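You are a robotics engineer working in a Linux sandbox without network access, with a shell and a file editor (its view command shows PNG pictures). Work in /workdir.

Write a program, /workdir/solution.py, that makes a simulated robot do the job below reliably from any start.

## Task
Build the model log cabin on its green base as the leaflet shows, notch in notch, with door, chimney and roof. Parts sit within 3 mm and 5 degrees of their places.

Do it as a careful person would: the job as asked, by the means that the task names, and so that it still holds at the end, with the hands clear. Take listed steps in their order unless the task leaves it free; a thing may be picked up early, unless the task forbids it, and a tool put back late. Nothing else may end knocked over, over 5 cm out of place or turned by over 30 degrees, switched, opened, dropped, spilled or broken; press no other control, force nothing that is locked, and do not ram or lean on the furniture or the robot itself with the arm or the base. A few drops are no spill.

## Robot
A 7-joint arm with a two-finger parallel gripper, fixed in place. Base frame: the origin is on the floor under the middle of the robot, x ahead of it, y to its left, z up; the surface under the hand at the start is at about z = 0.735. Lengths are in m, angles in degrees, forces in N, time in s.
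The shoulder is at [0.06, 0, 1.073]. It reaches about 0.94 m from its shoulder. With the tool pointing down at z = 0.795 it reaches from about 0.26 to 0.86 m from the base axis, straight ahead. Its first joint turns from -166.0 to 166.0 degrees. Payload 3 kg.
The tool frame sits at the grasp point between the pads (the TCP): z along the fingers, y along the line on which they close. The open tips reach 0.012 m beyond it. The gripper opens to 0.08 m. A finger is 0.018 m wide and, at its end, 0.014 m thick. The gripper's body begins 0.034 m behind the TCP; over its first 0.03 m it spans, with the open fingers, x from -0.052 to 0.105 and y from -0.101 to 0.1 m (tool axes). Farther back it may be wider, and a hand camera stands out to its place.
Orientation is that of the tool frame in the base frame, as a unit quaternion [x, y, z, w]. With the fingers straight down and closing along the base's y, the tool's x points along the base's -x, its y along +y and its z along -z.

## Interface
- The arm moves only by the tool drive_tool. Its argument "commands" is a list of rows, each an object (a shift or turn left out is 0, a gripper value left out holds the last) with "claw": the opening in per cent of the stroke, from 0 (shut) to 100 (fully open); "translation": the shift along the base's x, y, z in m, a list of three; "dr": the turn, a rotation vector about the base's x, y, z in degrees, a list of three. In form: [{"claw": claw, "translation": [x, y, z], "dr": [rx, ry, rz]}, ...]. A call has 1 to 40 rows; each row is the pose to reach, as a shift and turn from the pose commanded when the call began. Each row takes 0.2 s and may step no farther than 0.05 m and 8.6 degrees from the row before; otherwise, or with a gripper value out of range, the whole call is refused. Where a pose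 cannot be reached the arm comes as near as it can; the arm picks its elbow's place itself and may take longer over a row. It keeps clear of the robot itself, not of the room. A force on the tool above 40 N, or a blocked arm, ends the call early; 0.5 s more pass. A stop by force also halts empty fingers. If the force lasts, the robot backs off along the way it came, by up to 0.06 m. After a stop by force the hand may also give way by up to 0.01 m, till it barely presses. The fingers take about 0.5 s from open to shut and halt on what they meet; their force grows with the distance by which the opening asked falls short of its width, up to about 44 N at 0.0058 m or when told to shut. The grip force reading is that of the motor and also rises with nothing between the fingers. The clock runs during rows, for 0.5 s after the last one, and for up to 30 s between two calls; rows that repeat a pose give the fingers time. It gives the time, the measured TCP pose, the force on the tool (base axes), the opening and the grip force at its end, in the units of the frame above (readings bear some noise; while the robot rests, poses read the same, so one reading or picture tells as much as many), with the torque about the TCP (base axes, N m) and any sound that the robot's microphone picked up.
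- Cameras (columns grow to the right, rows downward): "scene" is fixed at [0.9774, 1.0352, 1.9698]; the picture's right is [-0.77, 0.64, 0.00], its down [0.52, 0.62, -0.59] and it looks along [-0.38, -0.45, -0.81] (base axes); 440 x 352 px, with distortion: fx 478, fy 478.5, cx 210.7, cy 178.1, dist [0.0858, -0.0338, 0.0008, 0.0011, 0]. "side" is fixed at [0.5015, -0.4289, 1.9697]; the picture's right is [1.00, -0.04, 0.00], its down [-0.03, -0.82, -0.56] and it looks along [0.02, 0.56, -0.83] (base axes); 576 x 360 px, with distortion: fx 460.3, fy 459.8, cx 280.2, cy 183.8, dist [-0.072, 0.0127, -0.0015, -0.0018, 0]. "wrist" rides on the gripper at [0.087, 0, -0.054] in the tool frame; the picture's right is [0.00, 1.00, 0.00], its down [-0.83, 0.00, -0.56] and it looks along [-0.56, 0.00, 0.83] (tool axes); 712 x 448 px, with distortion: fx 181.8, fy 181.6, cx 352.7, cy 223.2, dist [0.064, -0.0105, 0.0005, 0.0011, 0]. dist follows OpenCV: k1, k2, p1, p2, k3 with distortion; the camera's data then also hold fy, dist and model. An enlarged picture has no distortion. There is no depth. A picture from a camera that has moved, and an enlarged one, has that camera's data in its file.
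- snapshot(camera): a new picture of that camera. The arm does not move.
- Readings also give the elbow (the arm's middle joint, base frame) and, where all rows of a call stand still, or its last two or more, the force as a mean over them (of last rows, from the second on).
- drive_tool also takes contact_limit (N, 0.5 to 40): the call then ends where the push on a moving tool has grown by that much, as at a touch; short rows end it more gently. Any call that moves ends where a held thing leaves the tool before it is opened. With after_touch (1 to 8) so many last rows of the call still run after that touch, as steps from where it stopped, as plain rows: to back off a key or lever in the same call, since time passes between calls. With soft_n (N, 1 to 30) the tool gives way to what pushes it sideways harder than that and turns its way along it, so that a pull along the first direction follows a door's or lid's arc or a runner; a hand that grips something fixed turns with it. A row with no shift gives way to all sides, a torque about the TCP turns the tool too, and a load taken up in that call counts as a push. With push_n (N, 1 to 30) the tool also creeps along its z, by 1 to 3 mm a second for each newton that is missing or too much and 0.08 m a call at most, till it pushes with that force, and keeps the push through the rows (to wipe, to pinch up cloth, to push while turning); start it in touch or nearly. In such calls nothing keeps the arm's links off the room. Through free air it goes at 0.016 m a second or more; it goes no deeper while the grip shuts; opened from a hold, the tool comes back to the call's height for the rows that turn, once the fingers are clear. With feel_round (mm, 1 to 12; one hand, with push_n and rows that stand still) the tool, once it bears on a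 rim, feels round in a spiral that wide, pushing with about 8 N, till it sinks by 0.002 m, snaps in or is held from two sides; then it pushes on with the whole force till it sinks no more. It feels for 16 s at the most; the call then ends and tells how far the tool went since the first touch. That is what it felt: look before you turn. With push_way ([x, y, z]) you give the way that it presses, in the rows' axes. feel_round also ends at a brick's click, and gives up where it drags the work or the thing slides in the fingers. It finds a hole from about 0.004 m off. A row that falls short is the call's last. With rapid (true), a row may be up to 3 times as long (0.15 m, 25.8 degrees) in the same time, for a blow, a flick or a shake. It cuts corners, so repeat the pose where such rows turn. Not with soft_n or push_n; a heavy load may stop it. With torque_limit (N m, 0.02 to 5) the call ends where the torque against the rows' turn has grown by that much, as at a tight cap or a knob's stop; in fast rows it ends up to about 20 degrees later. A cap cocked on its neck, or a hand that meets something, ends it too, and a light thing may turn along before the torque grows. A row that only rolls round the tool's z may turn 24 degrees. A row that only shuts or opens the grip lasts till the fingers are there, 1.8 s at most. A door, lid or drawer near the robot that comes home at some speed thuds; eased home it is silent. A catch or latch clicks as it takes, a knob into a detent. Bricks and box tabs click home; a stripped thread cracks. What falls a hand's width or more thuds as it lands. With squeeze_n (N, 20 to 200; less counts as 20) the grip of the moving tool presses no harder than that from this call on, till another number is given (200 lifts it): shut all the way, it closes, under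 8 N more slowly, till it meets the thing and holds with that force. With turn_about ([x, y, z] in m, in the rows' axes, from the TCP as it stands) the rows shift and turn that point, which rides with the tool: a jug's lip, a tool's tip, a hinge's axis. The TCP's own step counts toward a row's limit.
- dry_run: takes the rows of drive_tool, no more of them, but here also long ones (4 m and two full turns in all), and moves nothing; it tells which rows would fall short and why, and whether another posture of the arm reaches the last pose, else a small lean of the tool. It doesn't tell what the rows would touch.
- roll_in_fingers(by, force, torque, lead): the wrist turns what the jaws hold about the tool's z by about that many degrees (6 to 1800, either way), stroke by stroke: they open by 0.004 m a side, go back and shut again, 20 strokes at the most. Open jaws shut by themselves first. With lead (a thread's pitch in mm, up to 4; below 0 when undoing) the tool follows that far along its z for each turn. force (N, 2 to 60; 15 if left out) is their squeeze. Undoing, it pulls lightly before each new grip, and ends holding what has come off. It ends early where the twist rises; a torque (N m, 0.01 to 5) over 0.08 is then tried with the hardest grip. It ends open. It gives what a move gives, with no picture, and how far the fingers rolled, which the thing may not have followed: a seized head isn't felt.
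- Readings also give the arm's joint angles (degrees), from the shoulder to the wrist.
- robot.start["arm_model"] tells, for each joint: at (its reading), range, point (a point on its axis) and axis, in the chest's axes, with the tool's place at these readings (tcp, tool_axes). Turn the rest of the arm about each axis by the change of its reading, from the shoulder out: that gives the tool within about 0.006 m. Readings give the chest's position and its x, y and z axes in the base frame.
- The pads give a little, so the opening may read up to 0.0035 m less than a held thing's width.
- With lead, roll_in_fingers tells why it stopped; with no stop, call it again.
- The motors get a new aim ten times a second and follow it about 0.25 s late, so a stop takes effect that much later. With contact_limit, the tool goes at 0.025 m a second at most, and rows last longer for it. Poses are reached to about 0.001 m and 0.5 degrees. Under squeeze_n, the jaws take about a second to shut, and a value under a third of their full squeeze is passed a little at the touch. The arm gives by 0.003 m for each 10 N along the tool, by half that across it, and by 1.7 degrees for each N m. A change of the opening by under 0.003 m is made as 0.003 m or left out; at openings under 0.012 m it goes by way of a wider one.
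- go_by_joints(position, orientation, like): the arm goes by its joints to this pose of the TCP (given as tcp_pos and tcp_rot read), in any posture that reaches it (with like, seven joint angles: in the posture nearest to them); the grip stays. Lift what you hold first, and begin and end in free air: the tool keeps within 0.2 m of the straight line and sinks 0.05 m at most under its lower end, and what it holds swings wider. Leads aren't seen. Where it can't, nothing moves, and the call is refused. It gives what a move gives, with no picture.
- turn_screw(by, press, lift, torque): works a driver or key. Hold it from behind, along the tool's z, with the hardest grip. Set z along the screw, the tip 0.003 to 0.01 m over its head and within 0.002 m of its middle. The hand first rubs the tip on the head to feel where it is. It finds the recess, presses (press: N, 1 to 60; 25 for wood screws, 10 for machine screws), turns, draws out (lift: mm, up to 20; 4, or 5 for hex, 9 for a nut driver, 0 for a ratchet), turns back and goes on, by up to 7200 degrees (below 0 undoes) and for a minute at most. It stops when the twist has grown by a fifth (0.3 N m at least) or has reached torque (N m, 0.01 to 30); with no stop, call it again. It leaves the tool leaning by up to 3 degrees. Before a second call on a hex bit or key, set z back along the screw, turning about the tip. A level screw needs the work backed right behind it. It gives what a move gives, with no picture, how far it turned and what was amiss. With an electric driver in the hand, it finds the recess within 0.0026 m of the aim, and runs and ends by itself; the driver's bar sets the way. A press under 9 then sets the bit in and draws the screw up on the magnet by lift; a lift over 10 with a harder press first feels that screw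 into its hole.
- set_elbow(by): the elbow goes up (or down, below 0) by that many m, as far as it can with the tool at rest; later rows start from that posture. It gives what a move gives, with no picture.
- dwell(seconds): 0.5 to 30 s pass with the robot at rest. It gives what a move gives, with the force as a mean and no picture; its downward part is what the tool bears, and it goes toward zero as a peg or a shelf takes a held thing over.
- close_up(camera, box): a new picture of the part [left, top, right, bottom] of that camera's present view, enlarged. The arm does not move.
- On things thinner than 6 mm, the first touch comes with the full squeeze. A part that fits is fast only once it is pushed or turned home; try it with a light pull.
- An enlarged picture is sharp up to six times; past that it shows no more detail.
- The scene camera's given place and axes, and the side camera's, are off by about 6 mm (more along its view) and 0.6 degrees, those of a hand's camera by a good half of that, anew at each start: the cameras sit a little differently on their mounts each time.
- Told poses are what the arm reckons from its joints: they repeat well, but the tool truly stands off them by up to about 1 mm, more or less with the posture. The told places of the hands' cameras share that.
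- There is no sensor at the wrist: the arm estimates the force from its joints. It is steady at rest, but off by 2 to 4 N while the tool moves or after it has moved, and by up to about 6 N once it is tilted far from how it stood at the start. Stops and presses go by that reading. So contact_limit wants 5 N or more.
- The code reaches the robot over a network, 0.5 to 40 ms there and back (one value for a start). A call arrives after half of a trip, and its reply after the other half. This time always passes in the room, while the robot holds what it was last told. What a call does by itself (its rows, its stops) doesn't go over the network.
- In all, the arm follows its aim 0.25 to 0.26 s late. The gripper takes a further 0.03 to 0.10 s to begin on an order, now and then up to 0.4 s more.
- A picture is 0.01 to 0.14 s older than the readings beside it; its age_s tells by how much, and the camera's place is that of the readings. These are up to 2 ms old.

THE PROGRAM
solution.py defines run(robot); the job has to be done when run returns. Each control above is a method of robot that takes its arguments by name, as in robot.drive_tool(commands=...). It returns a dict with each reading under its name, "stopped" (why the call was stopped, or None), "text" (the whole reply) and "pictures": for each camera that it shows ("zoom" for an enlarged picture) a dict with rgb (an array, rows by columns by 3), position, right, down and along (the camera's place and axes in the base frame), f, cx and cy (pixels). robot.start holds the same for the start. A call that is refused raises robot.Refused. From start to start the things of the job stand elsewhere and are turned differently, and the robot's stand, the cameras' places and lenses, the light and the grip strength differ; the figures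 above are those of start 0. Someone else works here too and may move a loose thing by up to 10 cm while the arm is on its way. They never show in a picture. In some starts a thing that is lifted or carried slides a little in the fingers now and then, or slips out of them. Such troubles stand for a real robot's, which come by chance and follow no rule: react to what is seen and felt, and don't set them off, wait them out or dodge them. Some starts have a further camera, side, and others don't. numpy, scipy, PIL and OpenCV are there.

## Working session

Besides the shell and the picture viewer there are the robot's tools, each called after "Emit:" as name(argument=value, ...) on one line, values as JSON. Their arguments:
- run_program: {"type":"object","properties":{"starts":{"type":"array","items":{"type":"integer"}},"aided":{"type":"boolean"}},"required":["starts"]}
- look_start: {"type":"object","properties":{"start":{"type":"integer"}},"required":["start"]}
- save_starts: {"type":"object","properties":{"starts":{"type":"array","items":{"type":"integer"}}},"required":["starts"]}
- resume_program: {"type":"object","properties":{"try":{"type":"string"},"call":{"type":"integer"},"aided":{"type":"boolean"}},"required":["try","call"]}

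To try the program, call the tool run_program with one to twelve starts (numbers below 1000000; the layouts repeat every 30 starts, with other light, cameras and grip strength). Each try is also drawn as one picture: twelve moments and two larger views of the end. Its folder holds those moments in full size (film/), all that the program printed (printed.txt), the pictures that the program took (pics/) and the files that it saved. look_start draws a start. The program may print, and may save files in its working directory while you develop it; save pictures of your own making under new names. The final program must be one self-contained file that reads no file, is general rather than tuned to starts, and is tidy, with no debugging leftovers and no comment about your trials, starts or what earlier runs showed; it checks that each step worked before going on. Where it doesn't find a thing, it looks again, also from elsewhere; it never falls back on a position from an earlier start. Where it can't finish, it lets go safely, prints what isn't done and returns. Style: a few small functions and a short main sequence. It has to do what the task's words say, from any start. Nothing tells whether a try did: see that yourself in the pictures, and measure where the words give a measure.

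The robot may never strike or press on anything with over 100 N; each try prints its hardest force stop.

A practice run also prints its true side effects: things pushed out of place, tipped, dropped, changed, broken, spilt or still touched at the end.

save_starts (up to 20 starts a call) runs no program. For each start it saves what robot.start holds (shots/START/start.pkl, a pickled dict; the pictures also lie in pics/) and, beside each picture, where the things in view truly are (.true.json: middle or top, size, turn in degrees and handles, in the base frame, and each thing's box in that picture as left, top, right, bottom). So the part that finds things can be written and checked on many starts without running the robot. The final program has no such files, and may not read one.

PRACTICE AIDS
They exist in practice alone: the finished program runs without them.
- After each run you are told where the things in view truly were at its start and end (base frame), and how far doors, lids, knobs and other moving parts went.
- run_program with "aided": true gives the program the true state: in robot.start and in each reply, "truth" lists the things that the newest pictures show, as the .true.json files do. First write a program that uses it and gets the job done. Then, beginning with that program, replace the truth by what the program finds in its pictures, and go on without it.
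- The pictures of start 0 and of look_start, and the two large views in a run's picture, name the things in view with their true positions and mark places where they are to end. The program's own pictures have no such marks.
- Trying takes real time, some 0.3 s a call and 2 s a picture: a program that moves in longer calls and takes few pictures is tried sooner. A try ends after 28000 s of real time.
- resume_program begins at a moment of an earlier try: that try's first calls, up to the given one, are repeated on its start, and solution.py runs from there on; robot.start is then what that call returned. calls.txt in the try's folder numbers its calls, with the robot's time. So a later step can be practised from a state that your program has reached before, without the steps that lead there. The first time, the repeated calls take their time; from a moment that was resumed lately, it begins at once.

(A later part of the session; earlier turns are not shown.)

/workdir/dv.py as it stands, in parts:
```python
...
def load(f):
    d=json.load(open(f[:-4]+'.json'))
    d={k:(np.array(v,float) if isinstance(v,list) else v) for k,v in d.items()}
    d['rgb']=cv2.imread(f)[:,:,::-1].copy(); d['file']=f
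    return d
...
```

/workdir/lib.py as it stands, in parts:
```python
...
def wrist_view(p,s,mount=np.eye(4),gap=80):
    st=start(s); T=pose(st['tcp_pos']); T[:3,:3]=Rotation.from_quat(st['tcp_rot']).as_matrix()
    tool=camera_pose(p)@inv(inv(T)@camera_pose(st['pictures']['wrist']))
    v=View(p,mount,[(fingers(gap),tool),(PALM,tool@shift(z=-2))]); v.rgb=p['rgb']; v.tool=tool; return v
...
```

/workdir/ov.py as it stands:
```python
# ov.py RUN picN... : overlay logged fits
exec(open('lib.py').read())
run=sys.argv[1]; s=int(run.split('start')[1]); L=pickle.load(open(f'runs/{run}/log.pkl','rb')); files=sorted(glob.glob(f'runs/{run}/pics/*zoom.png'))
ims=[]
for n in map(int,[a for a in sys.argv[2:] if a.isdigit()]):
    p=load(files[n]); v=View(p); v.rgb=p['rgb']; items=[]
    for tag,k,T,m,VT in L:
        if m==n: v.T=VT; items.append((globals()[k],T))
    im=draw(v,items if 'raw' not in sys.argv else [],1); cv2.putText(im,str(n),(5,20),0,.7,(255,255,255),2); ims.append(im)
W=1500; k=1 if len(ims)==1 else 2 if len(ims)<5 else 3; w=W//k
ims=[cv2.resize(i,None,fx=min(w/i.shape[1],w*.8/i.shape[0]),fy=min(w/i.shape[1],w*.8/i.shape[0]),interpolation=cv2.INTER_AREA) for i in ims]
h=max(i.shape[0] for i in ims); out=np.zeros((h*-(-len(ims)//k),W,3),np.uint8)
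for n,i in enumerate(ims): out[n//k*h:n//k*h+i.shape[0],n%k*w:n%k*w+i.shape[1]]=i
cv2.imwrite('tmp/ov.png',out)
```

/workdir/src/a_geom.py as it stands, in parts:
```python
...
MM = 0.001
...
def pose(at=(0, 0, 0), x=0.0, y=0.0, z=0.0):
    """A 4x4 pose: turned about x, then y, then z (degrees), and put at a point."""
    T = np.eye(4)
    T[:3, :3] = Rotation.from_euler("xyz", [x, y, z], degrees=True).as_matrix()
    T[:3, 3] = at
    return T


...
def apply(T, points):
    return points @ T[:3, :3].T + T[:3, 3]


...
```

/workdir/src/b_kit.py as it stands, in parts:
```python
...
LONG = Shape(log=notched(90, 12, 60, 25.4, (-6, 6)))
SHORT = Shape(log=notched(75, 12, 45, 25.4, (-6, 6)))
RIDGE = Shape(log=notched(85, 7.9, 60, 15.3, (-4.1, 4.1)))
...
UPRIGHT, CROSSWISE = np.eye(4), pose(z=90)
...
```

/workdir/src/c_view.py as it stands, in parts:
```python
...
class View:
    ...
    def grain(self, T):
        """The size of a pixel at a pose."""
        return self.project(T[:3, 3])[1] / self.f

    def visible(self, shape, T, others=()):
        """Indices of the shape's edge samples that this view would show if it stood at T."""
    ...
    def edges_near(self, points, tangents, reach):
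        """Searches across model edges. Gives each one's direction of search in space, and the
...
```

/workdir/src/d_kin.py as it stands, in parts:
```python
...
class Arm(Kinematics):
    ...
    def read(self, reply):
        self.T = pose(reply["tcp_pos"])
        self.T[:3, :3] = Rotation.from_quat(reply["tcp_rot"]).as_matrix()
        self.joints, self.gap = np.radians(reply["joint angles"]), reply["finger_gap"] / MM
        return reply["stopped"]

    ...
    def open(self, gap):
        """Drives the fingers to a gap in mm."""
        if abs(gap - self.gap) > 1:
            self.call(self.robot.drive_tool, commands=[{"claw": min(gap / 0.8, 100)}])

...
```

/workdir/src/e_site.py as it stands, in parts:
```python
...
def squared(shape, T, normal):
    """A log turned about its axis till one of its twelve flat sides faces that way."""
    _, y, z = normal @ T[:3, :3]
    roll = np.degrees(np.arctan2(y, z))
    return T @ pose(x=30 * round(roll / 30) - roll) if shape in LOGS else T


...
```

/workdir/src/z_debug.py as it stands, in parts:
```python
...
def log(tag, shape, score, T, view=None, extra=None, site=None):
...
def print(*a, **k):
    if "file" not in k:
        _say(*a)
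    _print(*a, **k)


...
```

View /workdir/tmp/ov_raw.png

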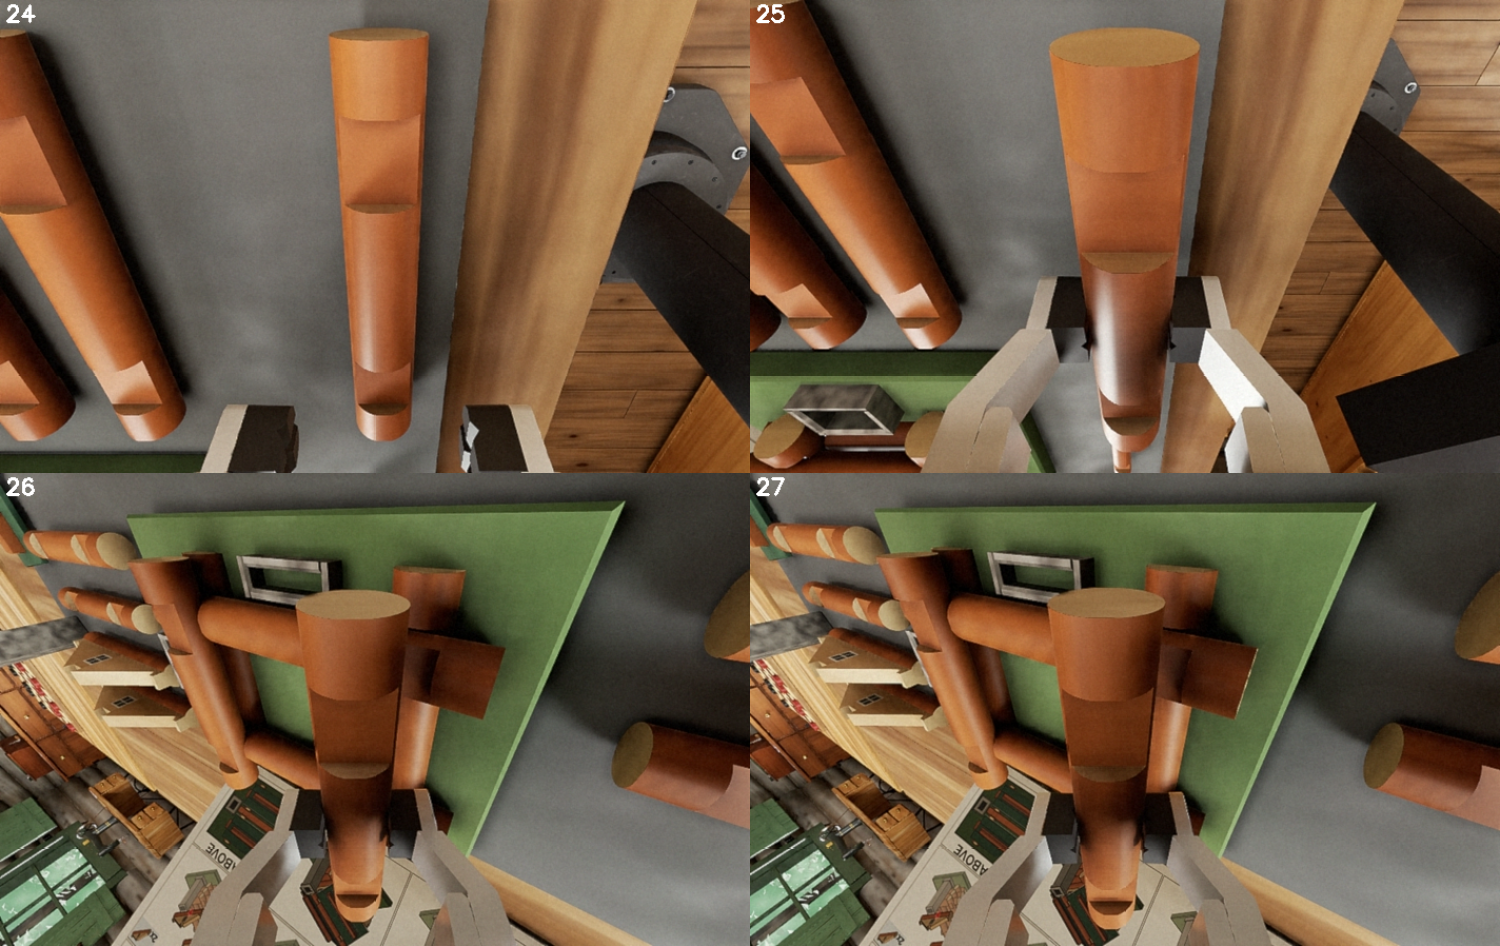

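View /workdir/tmp/ov.png

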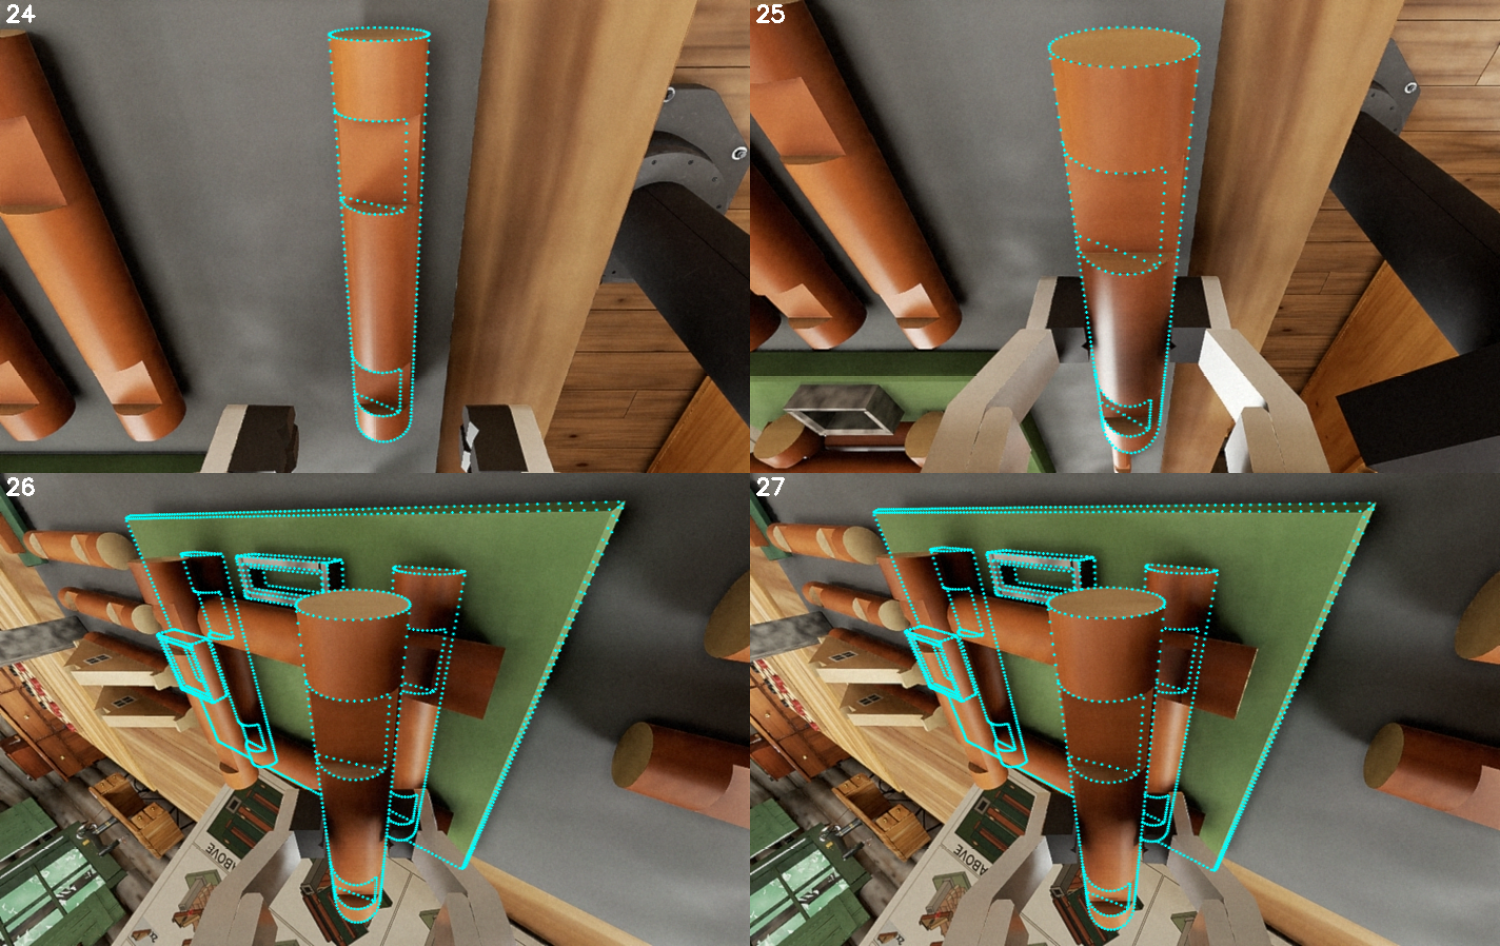

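```bash
cd /workdir && cat > t20.py <<'EOF'
exec(open('lib.py').read())
data=[]
for run in sorted(glob.glob('runs/01[1-7]_start*')):
    if not os.path.exists(run+'/log.pkl'): continue
    s=int(run.split('start')[1]); L=pickle.load(open(f'{run}/log.pkl','rb')); files=sorted(glob.glob(f'{run}/pics/*zoom.png'))
    n=0
    for tag,k,T,m,VT in L:
        if k in('LONG','SHORT','RIDGE') and m<len(files):
            data.append((run[5:],s,tag,k,T,m,VT,files[m]))
pickle.dump(data,open('tmp/rolldata.pkl','wb'))
import collections
print(collections.Counter((d[0],d[2]) for d in data))
EOF
python t20.py; grep -v "^c[0-9]* base" runs/017_start10/log.txt | cut -c1-150 | sed -n 19,70p
```

```text
Counter({('011_start0', 'load'): 32, ('016_start0', 'load'): 28, ('016_start16', 'load'): 26, ('017_start0', 'load'): 22, ('017_start10', 'load'): 21, ('017_start12', 'load'): 21, ('012_start0', 'load'): 20, ('016_start16', 'sight'): 16, ('017_start1', 'load'): 16, ('017_start12', 'sight'): 15, ('012_start0', 'sight'): 14, ('016_start0', 'sight'): 14, ('016_start16', 'seated'): 13, ('016_start0', 'seated'): 12, ('011_start0', 'sight'): 11, ('012_start0', 'seated'): 10, ('017_start12', 'seated'): 10, ('017_start1', 'sight'): 9, ('017_start1', 'seated'): 7, ('011_start0', 'seated'): 6, ('017_start0', 'sight'): 4, ('017_start10', 'sight'): 4, ('017_start0', 'seated'): 3, ('017_start10', 'seated'): 3})
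c55 setup  0 [460.  427.8 762.1   0.    0.  -45. ] [ 1.4 -0.7 -3.3 -0.3 -0.1 -0.1] 
c60 sight long log 0.56 [-227.5   29.9   -6.2    3.9   -0.    -0.1]  pic19
c60 take long log 0.27 [-227.5   29.9   -2.2  180.    -0.    -0.1] [ -0.   0.   4. 180.   0.   0.] 
c65 load long log 0.54 [-227.1   29.4   33.3    3.    -0.    -0.1] [ 0.4  0.1 -0.2  2.6  0.2  0.1] pic20
c68 load long log 0.55 [-2.1 45.  37.1  1.8  0.1  0.2] [ 0.1  0.2  0.3  2.  -0.1 -0.1] pic21
c71 down long log None [-0.1 45.3 12.6 -0.1 -0.2  0.1] [-0.4  0.  -0.3 -0.1  0.2 -0.1] 
c74 seated long log 0.61 [ 0.1 45.2 12.9  1.5 -0.3  0.3] [-0.2 -0.3  0.2  1.5 -0.3  0.3] pic22
c79 sight long log 0.64 [-227.5  -20.2   -6.4    4.9    0.2   -0. ]  pic23
c79 take long log 0.82 [-264.1  -20.1   -2.3  180.     0.2   -0. ] [-36.6   0.    4.  180.    0.    0. ] 
c84 load long log 0.49 [-227.1  -21.    33.8    2.4   -0.     0.4] [-0.3  0.4  0.   2.4  0.8 -0.3] pic24
c87 load long log 0.48 [ -0.4 -44.   37.    2.7  -0.   -0.1] [ 0.5 -0.1  0.3  2.8  0.1  0.2] pic25
c90 down long log None [  0.2 -44.9  11.9   0.3  -0.1  -0.1] [-0.2 -0.2 -0.1  0.3  0.1  0.1] 
c93 seated long log 0.61 [  0.1 -45.   13.   -1.4  -0.6  -0.3] [-0.3 -0.   1.1 -1.4 -0.6 -0.3] pic26
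c98 sight short log 0.6 [ 252.5 -119.8   -6.5    4.5    0.    -0.1]  pic27
c98 take short log 0.31 [ 252.5 -119.8   -2.5  180.     0.    -0.1] [ -0.   0.   4. 180.   0.   0.] 
c103 load short log 0.55 [ 252.3 -120.    33.7    6.8   -0.    -0.2] [-0.3  0.4  0.3  6.6  0.2 -0.3] pic28
c106 load short log 0.64 [ 59.9   0.6  48.2  -2.9   0.1 -90. ] [-0.2 -0.1  1.1 -2.8  0.3  0.3] pic29
c109 down short log None [ 59.6   0.1  24.7  -0.1   0.1 -90. ] [ 0.1  0.  -0.5 -0.1 -0.1  0. ] 
c112 seated short log 0.6 [ 59.6   0.3  24.5  -3.5  -0.2 -90. ] [-0.  -0.2  0.4 -3.5 -0.2  0. ] pic30
c117 sight short log 0.61 [ 252.5 -169.8   -6.4  -30.4    0.1   -0.1]  pic31
c117 take short log 1.05 [ 252.5 -169.8   -2.4  180.     0.1   -0.1] [  -0.    -2.     3.5 -150.    -0.     0. ] 
c122 load short log 0.52 [ 253.1 -169.9   33.9  -24.9    0.1   -0. ] [ 0.2  0.4 -0.4  5.2 -0.4  0.2] pic32
c129 load short log 0.56 [-61.4   0.8  49.    9.   -0.3 -90. ] [-0.4  1.4  0.1  9.   0.1  0. ] pic33
c132   ! drive_tool stopped in row 4: the force on the tool changed by as much as was aske [-0.5, -0.8, 3.6] 0.0225 []
c132 down short log stopped in row 4: the force on the tool  [-60.7   0.1  28.2  -0.1   0.1 -90. ] [ 0.1 -2.  -3.6 -0.1 -0.   0.1] 
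c132 Trying again: the short log does not go down
c136 load short log 0.54 [-60.3  -0.   49.3   5.2   0.2 -89.9] [ 0.2 -0.  -0.3  5.3  0.   0. ] pic34
c139   ! drive_tool stopped in row 3: the force on the tool changed by as much as was aske [-1.4, -0.4, 3.7] 0.0225 []
c139 down short log stopped in row 3: the force on the tool  [-60.5   0.2  28.5   0.    0.1 -90. ] [-0.1 -2.4 -3.5  0.  -0.1  0.1] 
c139 Trying again: the short log does not go down
c143 load short log 0.57 [-60.5  -0.6  49.5   5.2   0.2 -89.7] [-0.1  0.3  0.1  5.2 -0.  -0.1] pic35
c146   ! drive_tool stopped in row 4: the force on the tool changed by as much as was aske [-1.9, -0.8, 3.7] 0.0225 []
c146 down short log stopped in row 4: the force on the tool  [-60.4   0.6  28.6  -0.    0.  -90.2] [-0.5 -2.2 -3.6 -0.   0.1  0.2] 
c146 Trying again: the short log does not go down
c150 load short log 0.56 [-60.1   0.1  49.5   5.2  -0.  -90.2] [ 0.2  0.3 -0.2  5.2  0.1  0.1] pic36
c153   ! drive_tool stopped in row 4: the force on the tool changed by as much as was aske [0.0, 0.7, 3.1] 0.0225 []
c153 down short log stopped in row 4: the force on the tool  [-60.8   0.2  28.5   0.2   0.  -89.7] [-0.2 -2.  -3.6  0.2 -0.1 -0.2] 
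c153 Trying again: the short log does not go down
c157 load short log 0.54 [-60.6   0.4  49.3   5.4   0.1 -89.7] [-0.3  0.4  0.2  5.3 -0.   0.1] pic37
c160   ! drive_tool stopped in row 4: the force on the tool changed by as much as was aske [-0.9, 0.1, 4.1] 0.0225 []
c160 down short log stopped in row 4: the force on the tool  [-60.7   0.6  28.2   0.2   0.1 -89.7] [-0.3 -1.8 -3.5  0.2 -0.2 -0.1] 
c160 Trying again: the short log does not go down
c164 load short log 0.54 [-60.4   0.5  49.5   6.2   0.1 -89.7] [ 0.1  0.2  0.2  6.1 -0.  -0. ] pic38
c167   ! drive_tool stopped in row 5: the force on the tool changed by as much as was aske [-0.2, -1.2, 3.8] 0.0225 []
c167 down short log stopped in row 5: the force on the tool  [-60.7   0.3  28.1   0.3  -0.  -90.1] [-0.1 -1.8 -3.5  0.3  0.1  0.2] 
c167 Trying again: the short log does not go down
c171 load short log 0.58 [-60.6   0.5  49.6   8.2   0.4 -89.5] [-0.1  0.6 -0.1  8.1 -0.1 -0. ] pic39
c174   ! drive_tool stopped in row 4: the force on the tool changed by as much as was aske [0.6, -0.2, 4.0] 0.0225 []
c174 down short log stopped in row 4: the force on the tool  [-61.1   0.6  28.5  -0.    0.1 -90.1] [-0.4 -1.8 -3.8 -0.1  0.   0.1] 
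c174 Trying again: the short log does not go down
c178 load short log 0.56 [-60.8   0.4  49.4   7.7  -0.  -90.1] [-0.2  0.3  0.   7.8  0.1  0.1] pic40
c181   ! drive_tool stopped in row 3: the force on the tool changed by as much as was aske [-0.5, -0.1, 3.9] 0.0225 []
```

```bash
cd /workdir && grep -v "^c[0-9]* base" runs/017_start1/log.txt | cut -c1-150 | sed -n 1,80p
```

```text
c28   ! drive_tool stopped in row 9: the force on the tool changed by as much as was aske [-1.4, -0.2, -1.2] 0.0 []
c43     roof panel 0.59 [-518.3 -109.2  -20.1    2.3   -0.3   77.6]
c43     door 0.65 [-380.1   50.7  -17.7    1.7   -0.4 -178.7]
c43     roof panel 0.59 [467.7 -94.3 -15.8  -1.3   5.3  53.2]
c43     gable 0.67 [252.6  30.2  -5.8   0.9   0.2   0.1]
c43     gable 0.56 [252.5  79.8  -5.6   1.   -0.4  -0.3]
c43     chimney 0.64 [441.3  43.  -17.9  -0.1  -0.1 135.7]
c43     short log 0.57 [ 251.1 -169.7   -5.4  -60.     0.5    0. ]
c43     ridge pole 0.54 [  11.9 -159.7   -8.5   -0.    -1.2   -0.1]
c43     long log 0.66 [-228.3  -19.6   -5.5   -0.    -1.3   -0.2]
c43     short log 0.65 [ 251.8 -120.2   -5.    -0.     1.3    0.1]
c43     short log 0.62 [251.8 -70.6  -5.   -0.    1.3   0.5]
c43     short log 0.54 [251.8 -21.   -4.7  -0.    1.6   0.8]
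c43     long log 0.62 [-228.2 -119.8   -5.2   -0.    -1.5   -0.3]
c43     long log 0.65 [-227.8  -69.8   -6.    -0.    -0.2   -0.1]
c43     long log 0.61 [ -68.7 -225.7  -14.7   90.     0.2    2.9]
c43     long log 0.69 [-227.9   30.1   -6.1   -0.    -0.3   -0.1]
c43     long log 0.6 [-227.9   80.3   -6.1   -0.    -0.5   -0.2]
c43 setup  0 [530.5 357.9 762.5   0.   -0.  -44.9] [-1.6 -2.2 -6.4  0.1  0.3  0.1] 
c47 sight long log 0.7 [-228.   -69.8   -6.6    1.9    0.1    0. ]  pic16
c47 take long log 0.28 [-227.9  -69.8   -2.6  180.     0.1    0. ] [ -0.   0.   4. 180.   0.   0.] 
c52 load long log 0.64 [-227.4  -69.9   33.6    0.9    0.     0.1] [ 0.4 -0.3  0.6  1.   0.3  0.2] pic17
c56 load long log 0.61 [ 0.4 44.2 36.8 -1.4  0.1 -0.3] [-0.3 -0.2  0.1 -1.5 -0.1  0.2] pic18
c59 down long log None [ 0.1 45.4 12.5  0.3 -0.3  0.1] [-0.1 -0.2  0.   0.2  0.3 -0.1] 
c62 seated long log 0.68 [ 0.2 45.2 12.   0.8  0.2  0.3] [-0.  -0.2 -0.4  0.8  0.2  0.4] pic19
c67 sight long log 0.72 [-227.6   30.2   -7.     2.2    0.5    0. ]  pic20
c67 take long log 0.83 [-264.2   30.2   -2.7  180.     0.5    0. ] [-36.6   0.    4.  180.    0.    0. ] 
c72 load long log 0.52 [-227.8   30.2   34.     5.    -0.3   -0.1] [-0.6  0.2 -0.3  5.1  0.6 -0.1] pic21
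c77 load long log 0.49 [ -0.1 -44.5  36.9   2.9  -0.3  -0. ] [ 0.   0.4  0.4  3.  -0.  -0.1] pic22
c80 down long log None [  0.3 -44.2  12.1  -0.   -0.3   0.1] [ 0.  -0.7 -0.  -0.   0.3  0. ] 
c83 seated long log 0.66 [ -0.3 -44.2  11.5   2.8   0.1  -0.1] [-0.4  0.8 -0.3  2.8  0.1 -0.1] pic23
c88 sight short log 0.69 [ 252.1 -120.2   -6.5    1.4    0.1   -0. ]  pic24
c88 take short log 0.34 [ 252.1 -120.2   -2.5  180.     0.1   -0. ] [ -0.   0.   4. 180.   0.   0.] 
c93 load short log 0.6 [ 252.2 -120.8   34.     3.     0.1   -0.1] [ 0.7 -0.4 -0.3  2.7  0.1 -0.2] pic25
c96 load short log 0.63 [ 59.5   0.2  49.3  -1.3  -0.  -89.8] [ 0.2  0.4  0.  -1.3  0.1 -0.1] pic26
c99 down short log None [ 59.8   0.3  25.    0.   -0.  -89.7] [-0.4  0.3 -0.5  0.   0.  -0.4] 
c102 seated short log 0.63 [ 59.5   0.9  25.   -6.3  -0.3 -89.8] [-0.8 -0.4  0.4 -6.3 -0.3  0.2] pic27
c106 sight short log 0.69 [252.2 -70.1  -7.    1.3   0.2  -0. ]  pic28
c106 take short log 1.32 [184.2 -70.1  -2.7 180.    0.2  -0. ] [-68.   0.   4. 180.   0.   0.] 
c111 load short log 0.59 [252.4 -70.3  33.4   1.6  -0.   -0.2] [-0.2 -0.1  0.4  1.7  0.3  0.2] pic29
c116 load short log 0.6 [-60.1  -0.3  49.5  -1.6  -0.2 -90.1] [-0.1  0.3  0.2 -1.6  0.2  0.3] pic30
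c119 down short log None [-60.2   0.5  24.7   0.2   0.2 -90. ] [-0.   0.  -0.7  0.2 -0.2 -0.2] 
c122 seated short log 0.68 [-59.8  -0.   25.5   3.   -1.  -89.5] [ 0.2  0.3  1.4  3.  -1.   0.5] pic31
c126 sight long log 0.71 [-227.7  -20.    -6.4    3.3   -0.    -0. ]  pic32
c126 take long log 0.31 [-227.7  -20.    -2.4  180.    -0.    -0. ] [ -0.   0.   4. 180.   0.   0.] 
c131 load long log 0.62 [-227.5  -19.9   33.8    1.4    0.    -0. ] [-0.9  0.   0.1  1.5  0.  -0.1] pic33
c134 load long log 0.6 [-1.2 45.7 61.4  1.7 -0.1 -0.1] [ 0.1 -0.1  0.3  1.8 -0.   0. ] pic34
c137 down long log None [ 0.1 46.2 36.7 -0.2  0.  -0.1] [ 0.  -0.5 -0.1 -0.2 -0.   0.1] 
c140 seated long log 0.63 [ 0.3 46.2 37.5 -2.1 -0.4 -0.1] [ 0.3  0.5  0.6 -2.1 -0.3 -0.1] pic35
c144 sight ridge pole 0.67 [  12.3 -159.9   -9.9   -4.8   -0.1    0. ]  pic36
c144 take ridge pole 0.58 [  12.3 -159.9   -1.9  180.    -0.1    0. ] [ -0.   0.   8. 180.   0.   0.] 
c149 load ridge pole 0.63 [  12.9 -160.1   30.1    7.1   -0.1   -0. ] [0.4 0.9 0.5 7.1 0.2 0.4] pic37
c155 load ridge pole 0.54 [-306.4  -33.6   17.4    0.8   -0.3    0.1] [ 0.1  0.  -0.1  0.7  0.2 -0.1] pic38
c158 down ridge pole None [-306.8  -33.7   -8.3   -0.1    0.3   -0. ] [-0.2  0.1 -0.  -0.1 -0.3 -0.1] 
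c161 seated ridge pole 0.59 [-306.9  -31.5   -9.7   -6.6   -0.2   -0.3] [-0.4  2.1 -1.4 -6.7 -0.1 -0.2] pic39
c164 sight long log 0.71 [-227.6 -119.6   -6.3   -0.6   -0.1   -0. ]  pic40
c164 take long log 0.31 [-227.7 -119.6   -2.3  180.    -0.1   -0. ] [ -0.   0.   4. 180.   0.   0.] 
c169 load long log 0.61 [-227.5 -120.1   33.3    1.7    0.     0. ] [-0.2  0.   0.4  1.9 -0.1  0.2] pic41
c172 load long log 0.64 [ -0.9 -43.5  62.1  -0.1  -0.1  -0. ] [ 0.1 -0.  -0.1 -0.1  0.   0. ] pic42
c175 down long log None [  0.5 -45.4  37.5  -0.1  -0.   -0. ] [ 0.6  0.5 -0.2 -0.1  0.  -0. ] 
c178 seated long log 0.68 [  0.6 -45.1  37.2  -1.7  -0.2   0.1] [ 0.6 -0.3  0.2 -1.7 -0.2  0.1] pic43
c182 sight short log 0.68 [252.2 -20.   -6.9   0.4   0.2   0. ]  pic44
c186 sight short log 0.78 [251.9 -20.4  -6.3   0.1  -0.    0. ]  pic45
c186 take short log 1.56 [ 318.3  -20.4   13.4 -180.    -0.   -90. ] [ 66.4  -0.   19.7 180.    0.  -90. ] 
c191 load short log 0.73 [251.8 -20.2  34.   -0.3   0.1   0.1] [-0.3 -0.2  0.2 -0.2  0.1 -0.2] pic46
c195 load short log 0.64 [60.4  0.2 74.4 -7.1 -0.5 89.5] [-1.6  0.  -0.3  0.3  7.1  0.4] pic47
c195 Trying again: the fingers have no room to set the short log down
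c197 Trying again: there is no place for the short log
c199 Trying again: there is no place for the short log
c201 Trying again: there is no place for the short log
c203 Trying again: there is no place for the short log
c205 Trying again: there is no place for the short log
c207 Trying again: there is no place for the short log
c209 Trying again: there is no place for the short log
c211 Trying again: there is no place for the short log
c213 Trying again: there is no place for the short log
c215 Trying again: there is no place for the short log
c217 Trying again: there is no place for the short log
c219 Trying again: there is no place for the short log
c221 Trying again: there is no place for the short log
```

```bash
cd /workdir && cat > t21.py <<'EOF'
exec(open('lib.py').read())
data=pickle.load(open('tmp/rolldata.pkl','rb'))
CUT={LONG:6,SHORT:6,RIDGE:4.1}
def prof(shape,T,v,rolls):
    out=[]
    for r in rolls:
        R=T@pose(x=r); i=v.visible(shape,R)
        on=abs(abs(shape.point[i,2])-CUT[shape]*MM)<0.02*MM
        tx=abs(shape.tangent[i,0])>.9; ty=abs(shape.tangent[i,1])>.99
        _,off,st=v.edges_near(apply(R,shape.point[i]),shape.tangent[i]@R[:3,:3].T,1.5*MM)
        e=np.max(st*np.exp(-.5*(off/max(.4*MM,v.grain(R)))**2),axis=1)
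        out.append([e[on&ty].sum(),(on&ty).sum(),e[on&tx].sum(),(on&tx).sum(),e[~on&~tx].sum(),(~on&~tx).sum()])
    return np.array(out)
rolls=np.arange(-90,90,5)
res=[]
for run,s,tag,k,T,m,VT,f in data:
    if run[:3] not in('016','017'): continue
    v=wrist_view(load(f),s,gap=22 if tag=='load' else 36); v.T=VT; shape=globals()[k]
    T0=squared(shape,T,UPRIGHT[2,:3]); roll=np.degrees(np.arctan2(T0[2,1],T0[2,2])); T0=T0@pose(x=-roll)
    res.append((run,tag,k,m,roll,prof(shape,T0,v,rolls)))
pickle.dump(res,open('tmp/rollres.pkl','wb'))
W=150;H=70; im=np.zeros((H*-(-len(res)//10),W*10,3),np.uint8)
for n,(run,tag,k,m,roll,P) in enumerate(res):
    x0,y0=n%10*W,n//10*H
    cv2.line(im,(x0+72,y0+12),(x0+72,y0+H),(70,70,70))
    for c,col in ((0,(0,255,255)),(2,(255,120,0)),(4,(0,160,0))):
        y=P[:,c]/(P[:,c+1]+3)
        cv2.polylines(im,[np.int32(np.c_[x0+np.arange(36)*4,y0+H-y*58])],False,col)
    cv2.putText(im,f'{run[1:3]}_{run[9:]} {tag[:2]} {k[0]} {m} r{roll:.0f}',(x0,y0+10),0,.33,(255,255,255))
cv2.imwrite('tmp/p.png',im); print(len(res),im.shape)
EOF
time python t21.py
```

```text
244 (1750, 1500, 3)
real	0m19.900s
user	0m19.546s
sys	0m0.592s
```

View /workdir/tmp/p.png

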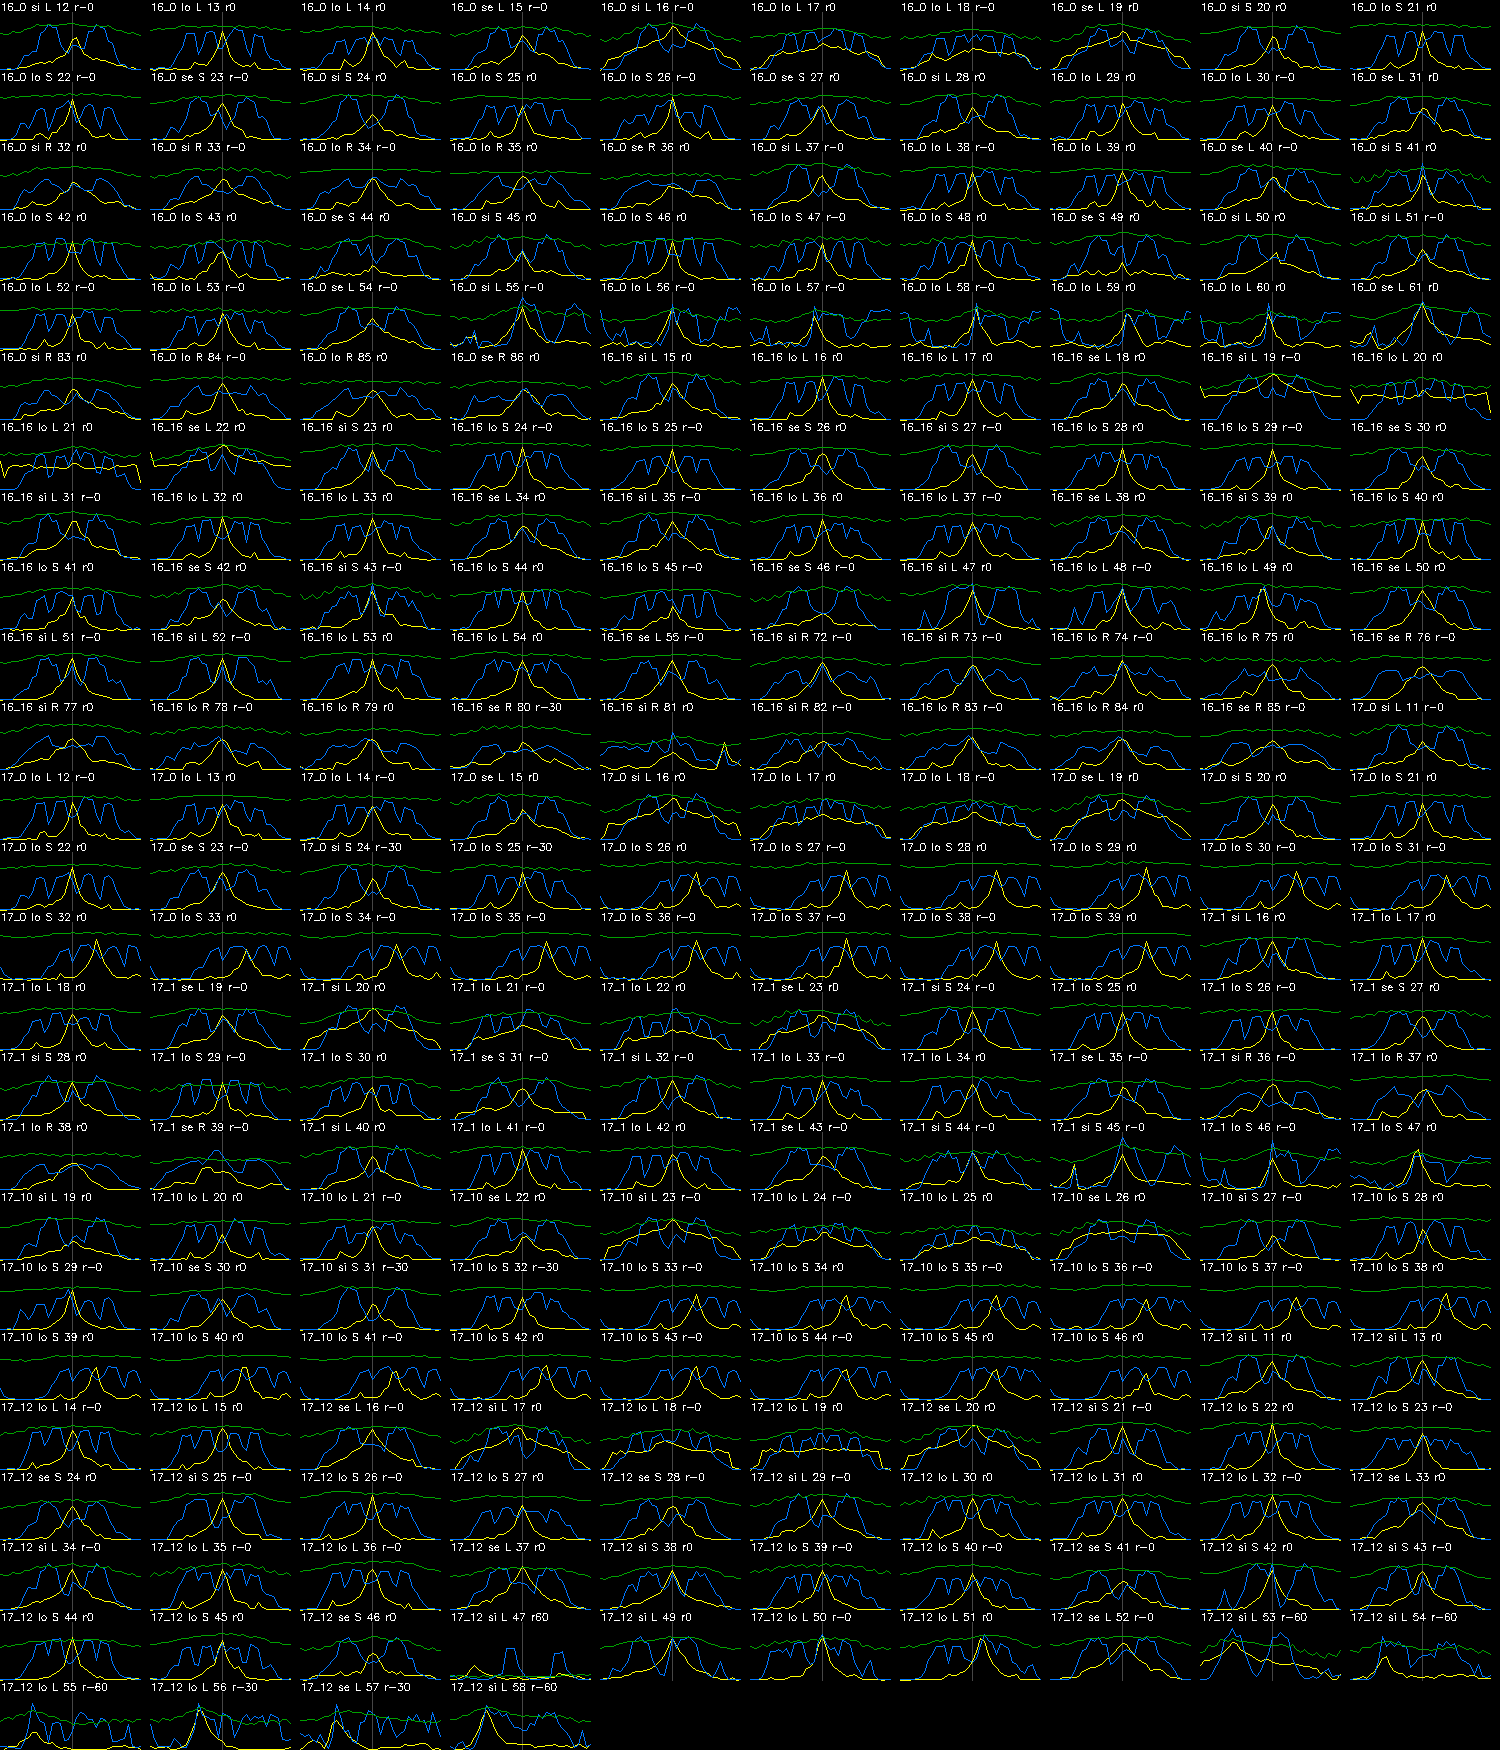

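```bash
cd /workdir && cat > t22.py <<'EOF'
import pickle,numpy as np
res=pickle.load(open('tmp/rollres.pkl','rb')); rolls=np.arange(-90,90,5)
def true(run,tag,m,roll):
    if run=='017_start0' and m>=26: return 30
    if run=='017_start10' and m>=33: return 30
    if run=='017_start12' and (m>=47): return None
    return 0
for n0 in (3,6,10):
  for a,b in ((0,0),(0,.5),(0,1),(.1,.5),(.1,1),(.2,1),(.2,2)):
    E=[];M=[]
    for run,tag,k,m,roll,P in res:
        t=true(run,tag,m,roll)
        if t is None: continue
        sc=P[:,0]/(P[:,1]+n0)+a*P[:,2]/(P[:,3]+3)+b*P[:,4]/(P[:,5]+3)
        E.append(rolls[sc.argmax()]-t); M.append(sc[abs(rolls-t)<=5].max()-sc[abs(rolls-t)>=20].max())
    E=np.array(E); print(n0,a,b,(abs(E)>=5).sum(),(abs(E)>5).sum(),(abs(E)>15).sum(),np.sort(M)[:8].round(2))
EOF
python t22.py; grep -v "^c[0-9]* base" runs/017_start12/log.txt | cut -c1-150 | tail -42
```

```text
3 0 0 23 8 3 [-0.17 -0.06 -0.03 -0.02  0.    0.02  0.02  0.05]
3 0 0.5 19 6 1 [-0.11 -0.07 -0.    0.01  0.03  0.04  0.05  0.05]
3 0 1 21 6 2 [-0.08 -0.05 -0.   -0.    0.04  0.05  0.05  0.06]
3 0.1 0.5 19 5 1 [-0.08 -0.05  0.01  0.02  0.03  0.03  0.05  0.07]
3 0.1 1 18 6 1 [-0.07 -0.02  0.    0.02  0.02  0.03  0.06  0.06]
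3 0.2 1 22 5 1 [-0.05 -0.01  0.    0.01  0.03  0.04  0.05  0.08]
3 0.2 2 23 7 2 [-0.09 -0.03 -0.02  0.05  0.05  0.06  0.08  0.08]
6 0 0 21 6 1 [-0.15 -0.05  0.    0.01  0.02  0.02  0.03  0.04]
6 0 0.5 20 6 1 [-0.09 -0.06 -0.    0.01  0.03  0.05  0.05  0.05]
6 0 1 21 6 2 [-0.08 -0.03 -0.    0.    0.04  0.04  0.05  0.06]
6 0.1 0.5 19 5 1 [-0.06 -0.04  0.01  0.02  0.02  0.03  0.04  0.06]
6 0.1 1 19 6 1 [-0.06 -0.   -0.    0.01  0.02  0.03  0.05  0.05]
6 0.2 1 22 5 1 [-0.05 -0.02 -0.    0.02  0.03  0.04  0.05  0.07]
6 0.2 2 25 7 2 [-0.08 -0.04 -0.03  0.04  0.05  0.06  0.06  0.07]
10 0 0 21 6 1 [-0.13 -0.04 -0.    0.    0.01  0.02  0.03  0.04]
10 0 0.5 21 6 2 [-0.07 -0.05 -0.    0.01  0.02  0.04  0.04  0.04]
10 0 1 20 6 2 [-0.07 -0.01 -0.01  0.    0.03  0.03  0.04  0.05]
10 0.1 0.5 20 5 1 [-0.04 -0.04  0.01  0.02  0.02  0.03  0.04  0.05]
10 0.1 1 21 5 0 [-0.05 -0.01  0.01  0.02  0.02  0.03  0.04  0.05]
10 0.2 1 24 5 1 [-0.04 -0.02 -0.    0.02  0.03  0.05  0.05  0.06]
10 0.2 2 31 8 2 [-0.07 -0.04 -0.03  0.04  0.04  0.05  0.05  0.06]
c166 take short log 0.87 [199.4 -20.7   1.7 180.    0.5   0.6] [-20.   0.   8. 180.   0.   0.] 
c171 load short log 0.65 [219.5 -20.   33.6   2.7   0.1   0.3] [ 0.3 -0.1 -0.7  2.7  0.5 -0. ] pic39
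c174 load short log 0.71 [ 60.    0.8  74.5   0.5  -0.3 -89.4] [ 0.2  0.1  0.1  0.3  0.2 -0.1] pic40
c177 down short log None [ 60.9   0.1  49.9  -0.1   0.2 -89.9] [-0.4 -0.9 -0.3 -0.1 -0.2  0. ] 
c180 seated short log 0.66 [ 60.6   0.3  50.    4.4  -0.6 -90. ] [-0.1  0.3  0.5  4.4 -0.6 -0.1] pic41
c183 sight short log 0.78 [252.2 -70.   -6.1  -0.8   0.1   0. ]  pic42
c187 sight short log 0.75 [252.3 -69.5  -6.1   1.5   0.1   0. ]  pic43
c187 take short log 1.31 [184.3 -69.5  -2.  180.    0.1   0. ] [-68.   0.   4. 180.   0.   0.] 
c192 load short log 0.62 [252.4 -68.9  33.7   1.7   0.1  -0.1] [ 0.4 -0.5  0.1  1.4 -0.2 -0.1] pic44
c197 load short log 0.65 [-60.3  -0.8  74.9  -0.1  -0.3 -90.2] [ 0.6  0.2  0.1 -0.   0.2 -0. ] pic45
c200 down short log None [-59.6  -0.   49.5  -0.   -0.2 -89.6] [-0.5 -0.   0.1 -0.   0.2 -0.3] 
c203 seated short log 0.69 [-59.7   0.3  50.2  -0.6  -0.4 -89.6] [-0.3  0.3  0.6 -0.6 -0.4  0.3] pic46
c207 sight long log 0.05 [-228.3   86.2   -0.8   50.7  -11.2   -2.5]  pic47
c207 Trying again: the long log is not where it was
c218 sight long log 0.74 [-203.9 -218.1  -14.5   -0.2    0.1  176.6]  pic49
c218 take long log 1.44 [-204.1 -219.7   -6.7 -168.    -0.1   -3.4] [ -0.   0.   8. 180.   0. 180.] 
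c223 load long log 0.61 [-203.6 -217.7   25.1   -4.9   -0.1  176.8] [ 0.6 -1.5  0.8 -7.2 -0.2 -0.1] pic50
c227 load long log 0.71 [  0.2  45.2  87.   10.7   0.1 180. ] [  0.3  -1.8   0.  -10.7   0.1   0.1] pic51
c230 down long log None [  0.5  46.6  63.7   0.1  -0.1 180. ] [-0.3 -0.6 -1.4 -0.1 -0.1 -0. ] 
c233 seated long log 0.71 [  0.4  45.8  62.4   3.5   0.5 180. ] [-0.1  0.2  0.1  3.5  0.5 -0. ] pic52
c237 sight long log 0.76 [-277.     0.4   -5.4  -49.6   -0.4   78. ]  pic53
c240 sight long log 0.69 [-276.1   -1.3   -5.   -49.5    0.4   77.9]  pic54
c240 take long log 1.13 [-276.1   -1.2    3.  -180.    -0.4 -102.1] [ -0.   -6.9   4.  120.    0.  180. ] 
c245 load long log 0.62 [-275.4   -0.6   34.8  -50.9    0.1   77.8] [-0.1 -2.   0.3 -9.  -0.1  0.1] pic55
c248 load long log 0.74 [-240.6 -168.7   25.3  -29.6   -0.2  179.6] [-0.2 -1.6  0.3 -8.9 -0.2 -0. ] pic56
c251 down long log None [-240.1 -169.2    0.   -38.2   -0.2 -179.9] [ 0.4 -0.2 -0.4  0.2  0.  -0.2] 
c254 seated long log 0.7 [-240.7 -173.3   -5.7  -43.6    0.  -179.9] [ 0.1  6.3 -2.1 -5.6 -0.   0.2] pic57
c258 sight long log 0.73 [-240.7 -173.6   -4.9  -46.7    0.4 -179.9]  pic58
c259 Trying again: there is no free way
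c266 Trying again: there is no free way
c272 Trying again: there is no free way
c277 Trying again: a place cannot be looked at
c283 Trying again: there is no free way
c289 Trying again: there is no free way
c295 Trying again: there is no free way
c301 Trying again: there is no free way
c335 Trying again: there is no free way
c341 Trying again: there is no free way
c347 Trying again: there is no free way
c353 Trying again: there is no free way
c359 Trying again: there is no free way
c364 Not done: the long log could not be seated
```

```bash
cd /workdir && python ov.py 017_start12 47 53 54 56 57 58; ls runs/017_start12; tail -30 runs/017_start12/printed.txt | cut -c1-200
```

```text
calls.txt
film
film.png
log.pkl
log.txt
pics
printed.txt
snaps.pkl
solution.py
Trying again: the long log slipped out of the fingers
Trying again: the long log is not where it was
Trying again: there is no free way
Trying again: there is no free way
Trying again: there is no free way
Trying again: a place cannot be looked at
Trying again: there is no free way
Trying again: there is no free way
Trying again: there is no free way
Trying again: there is no free way
Trying again: there is no free way
Trying again: there is no free way
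Trying again: there is no free way
Trying again: there is no free way
Trying again: there is no free way
Not done: the long log could not be seated
```

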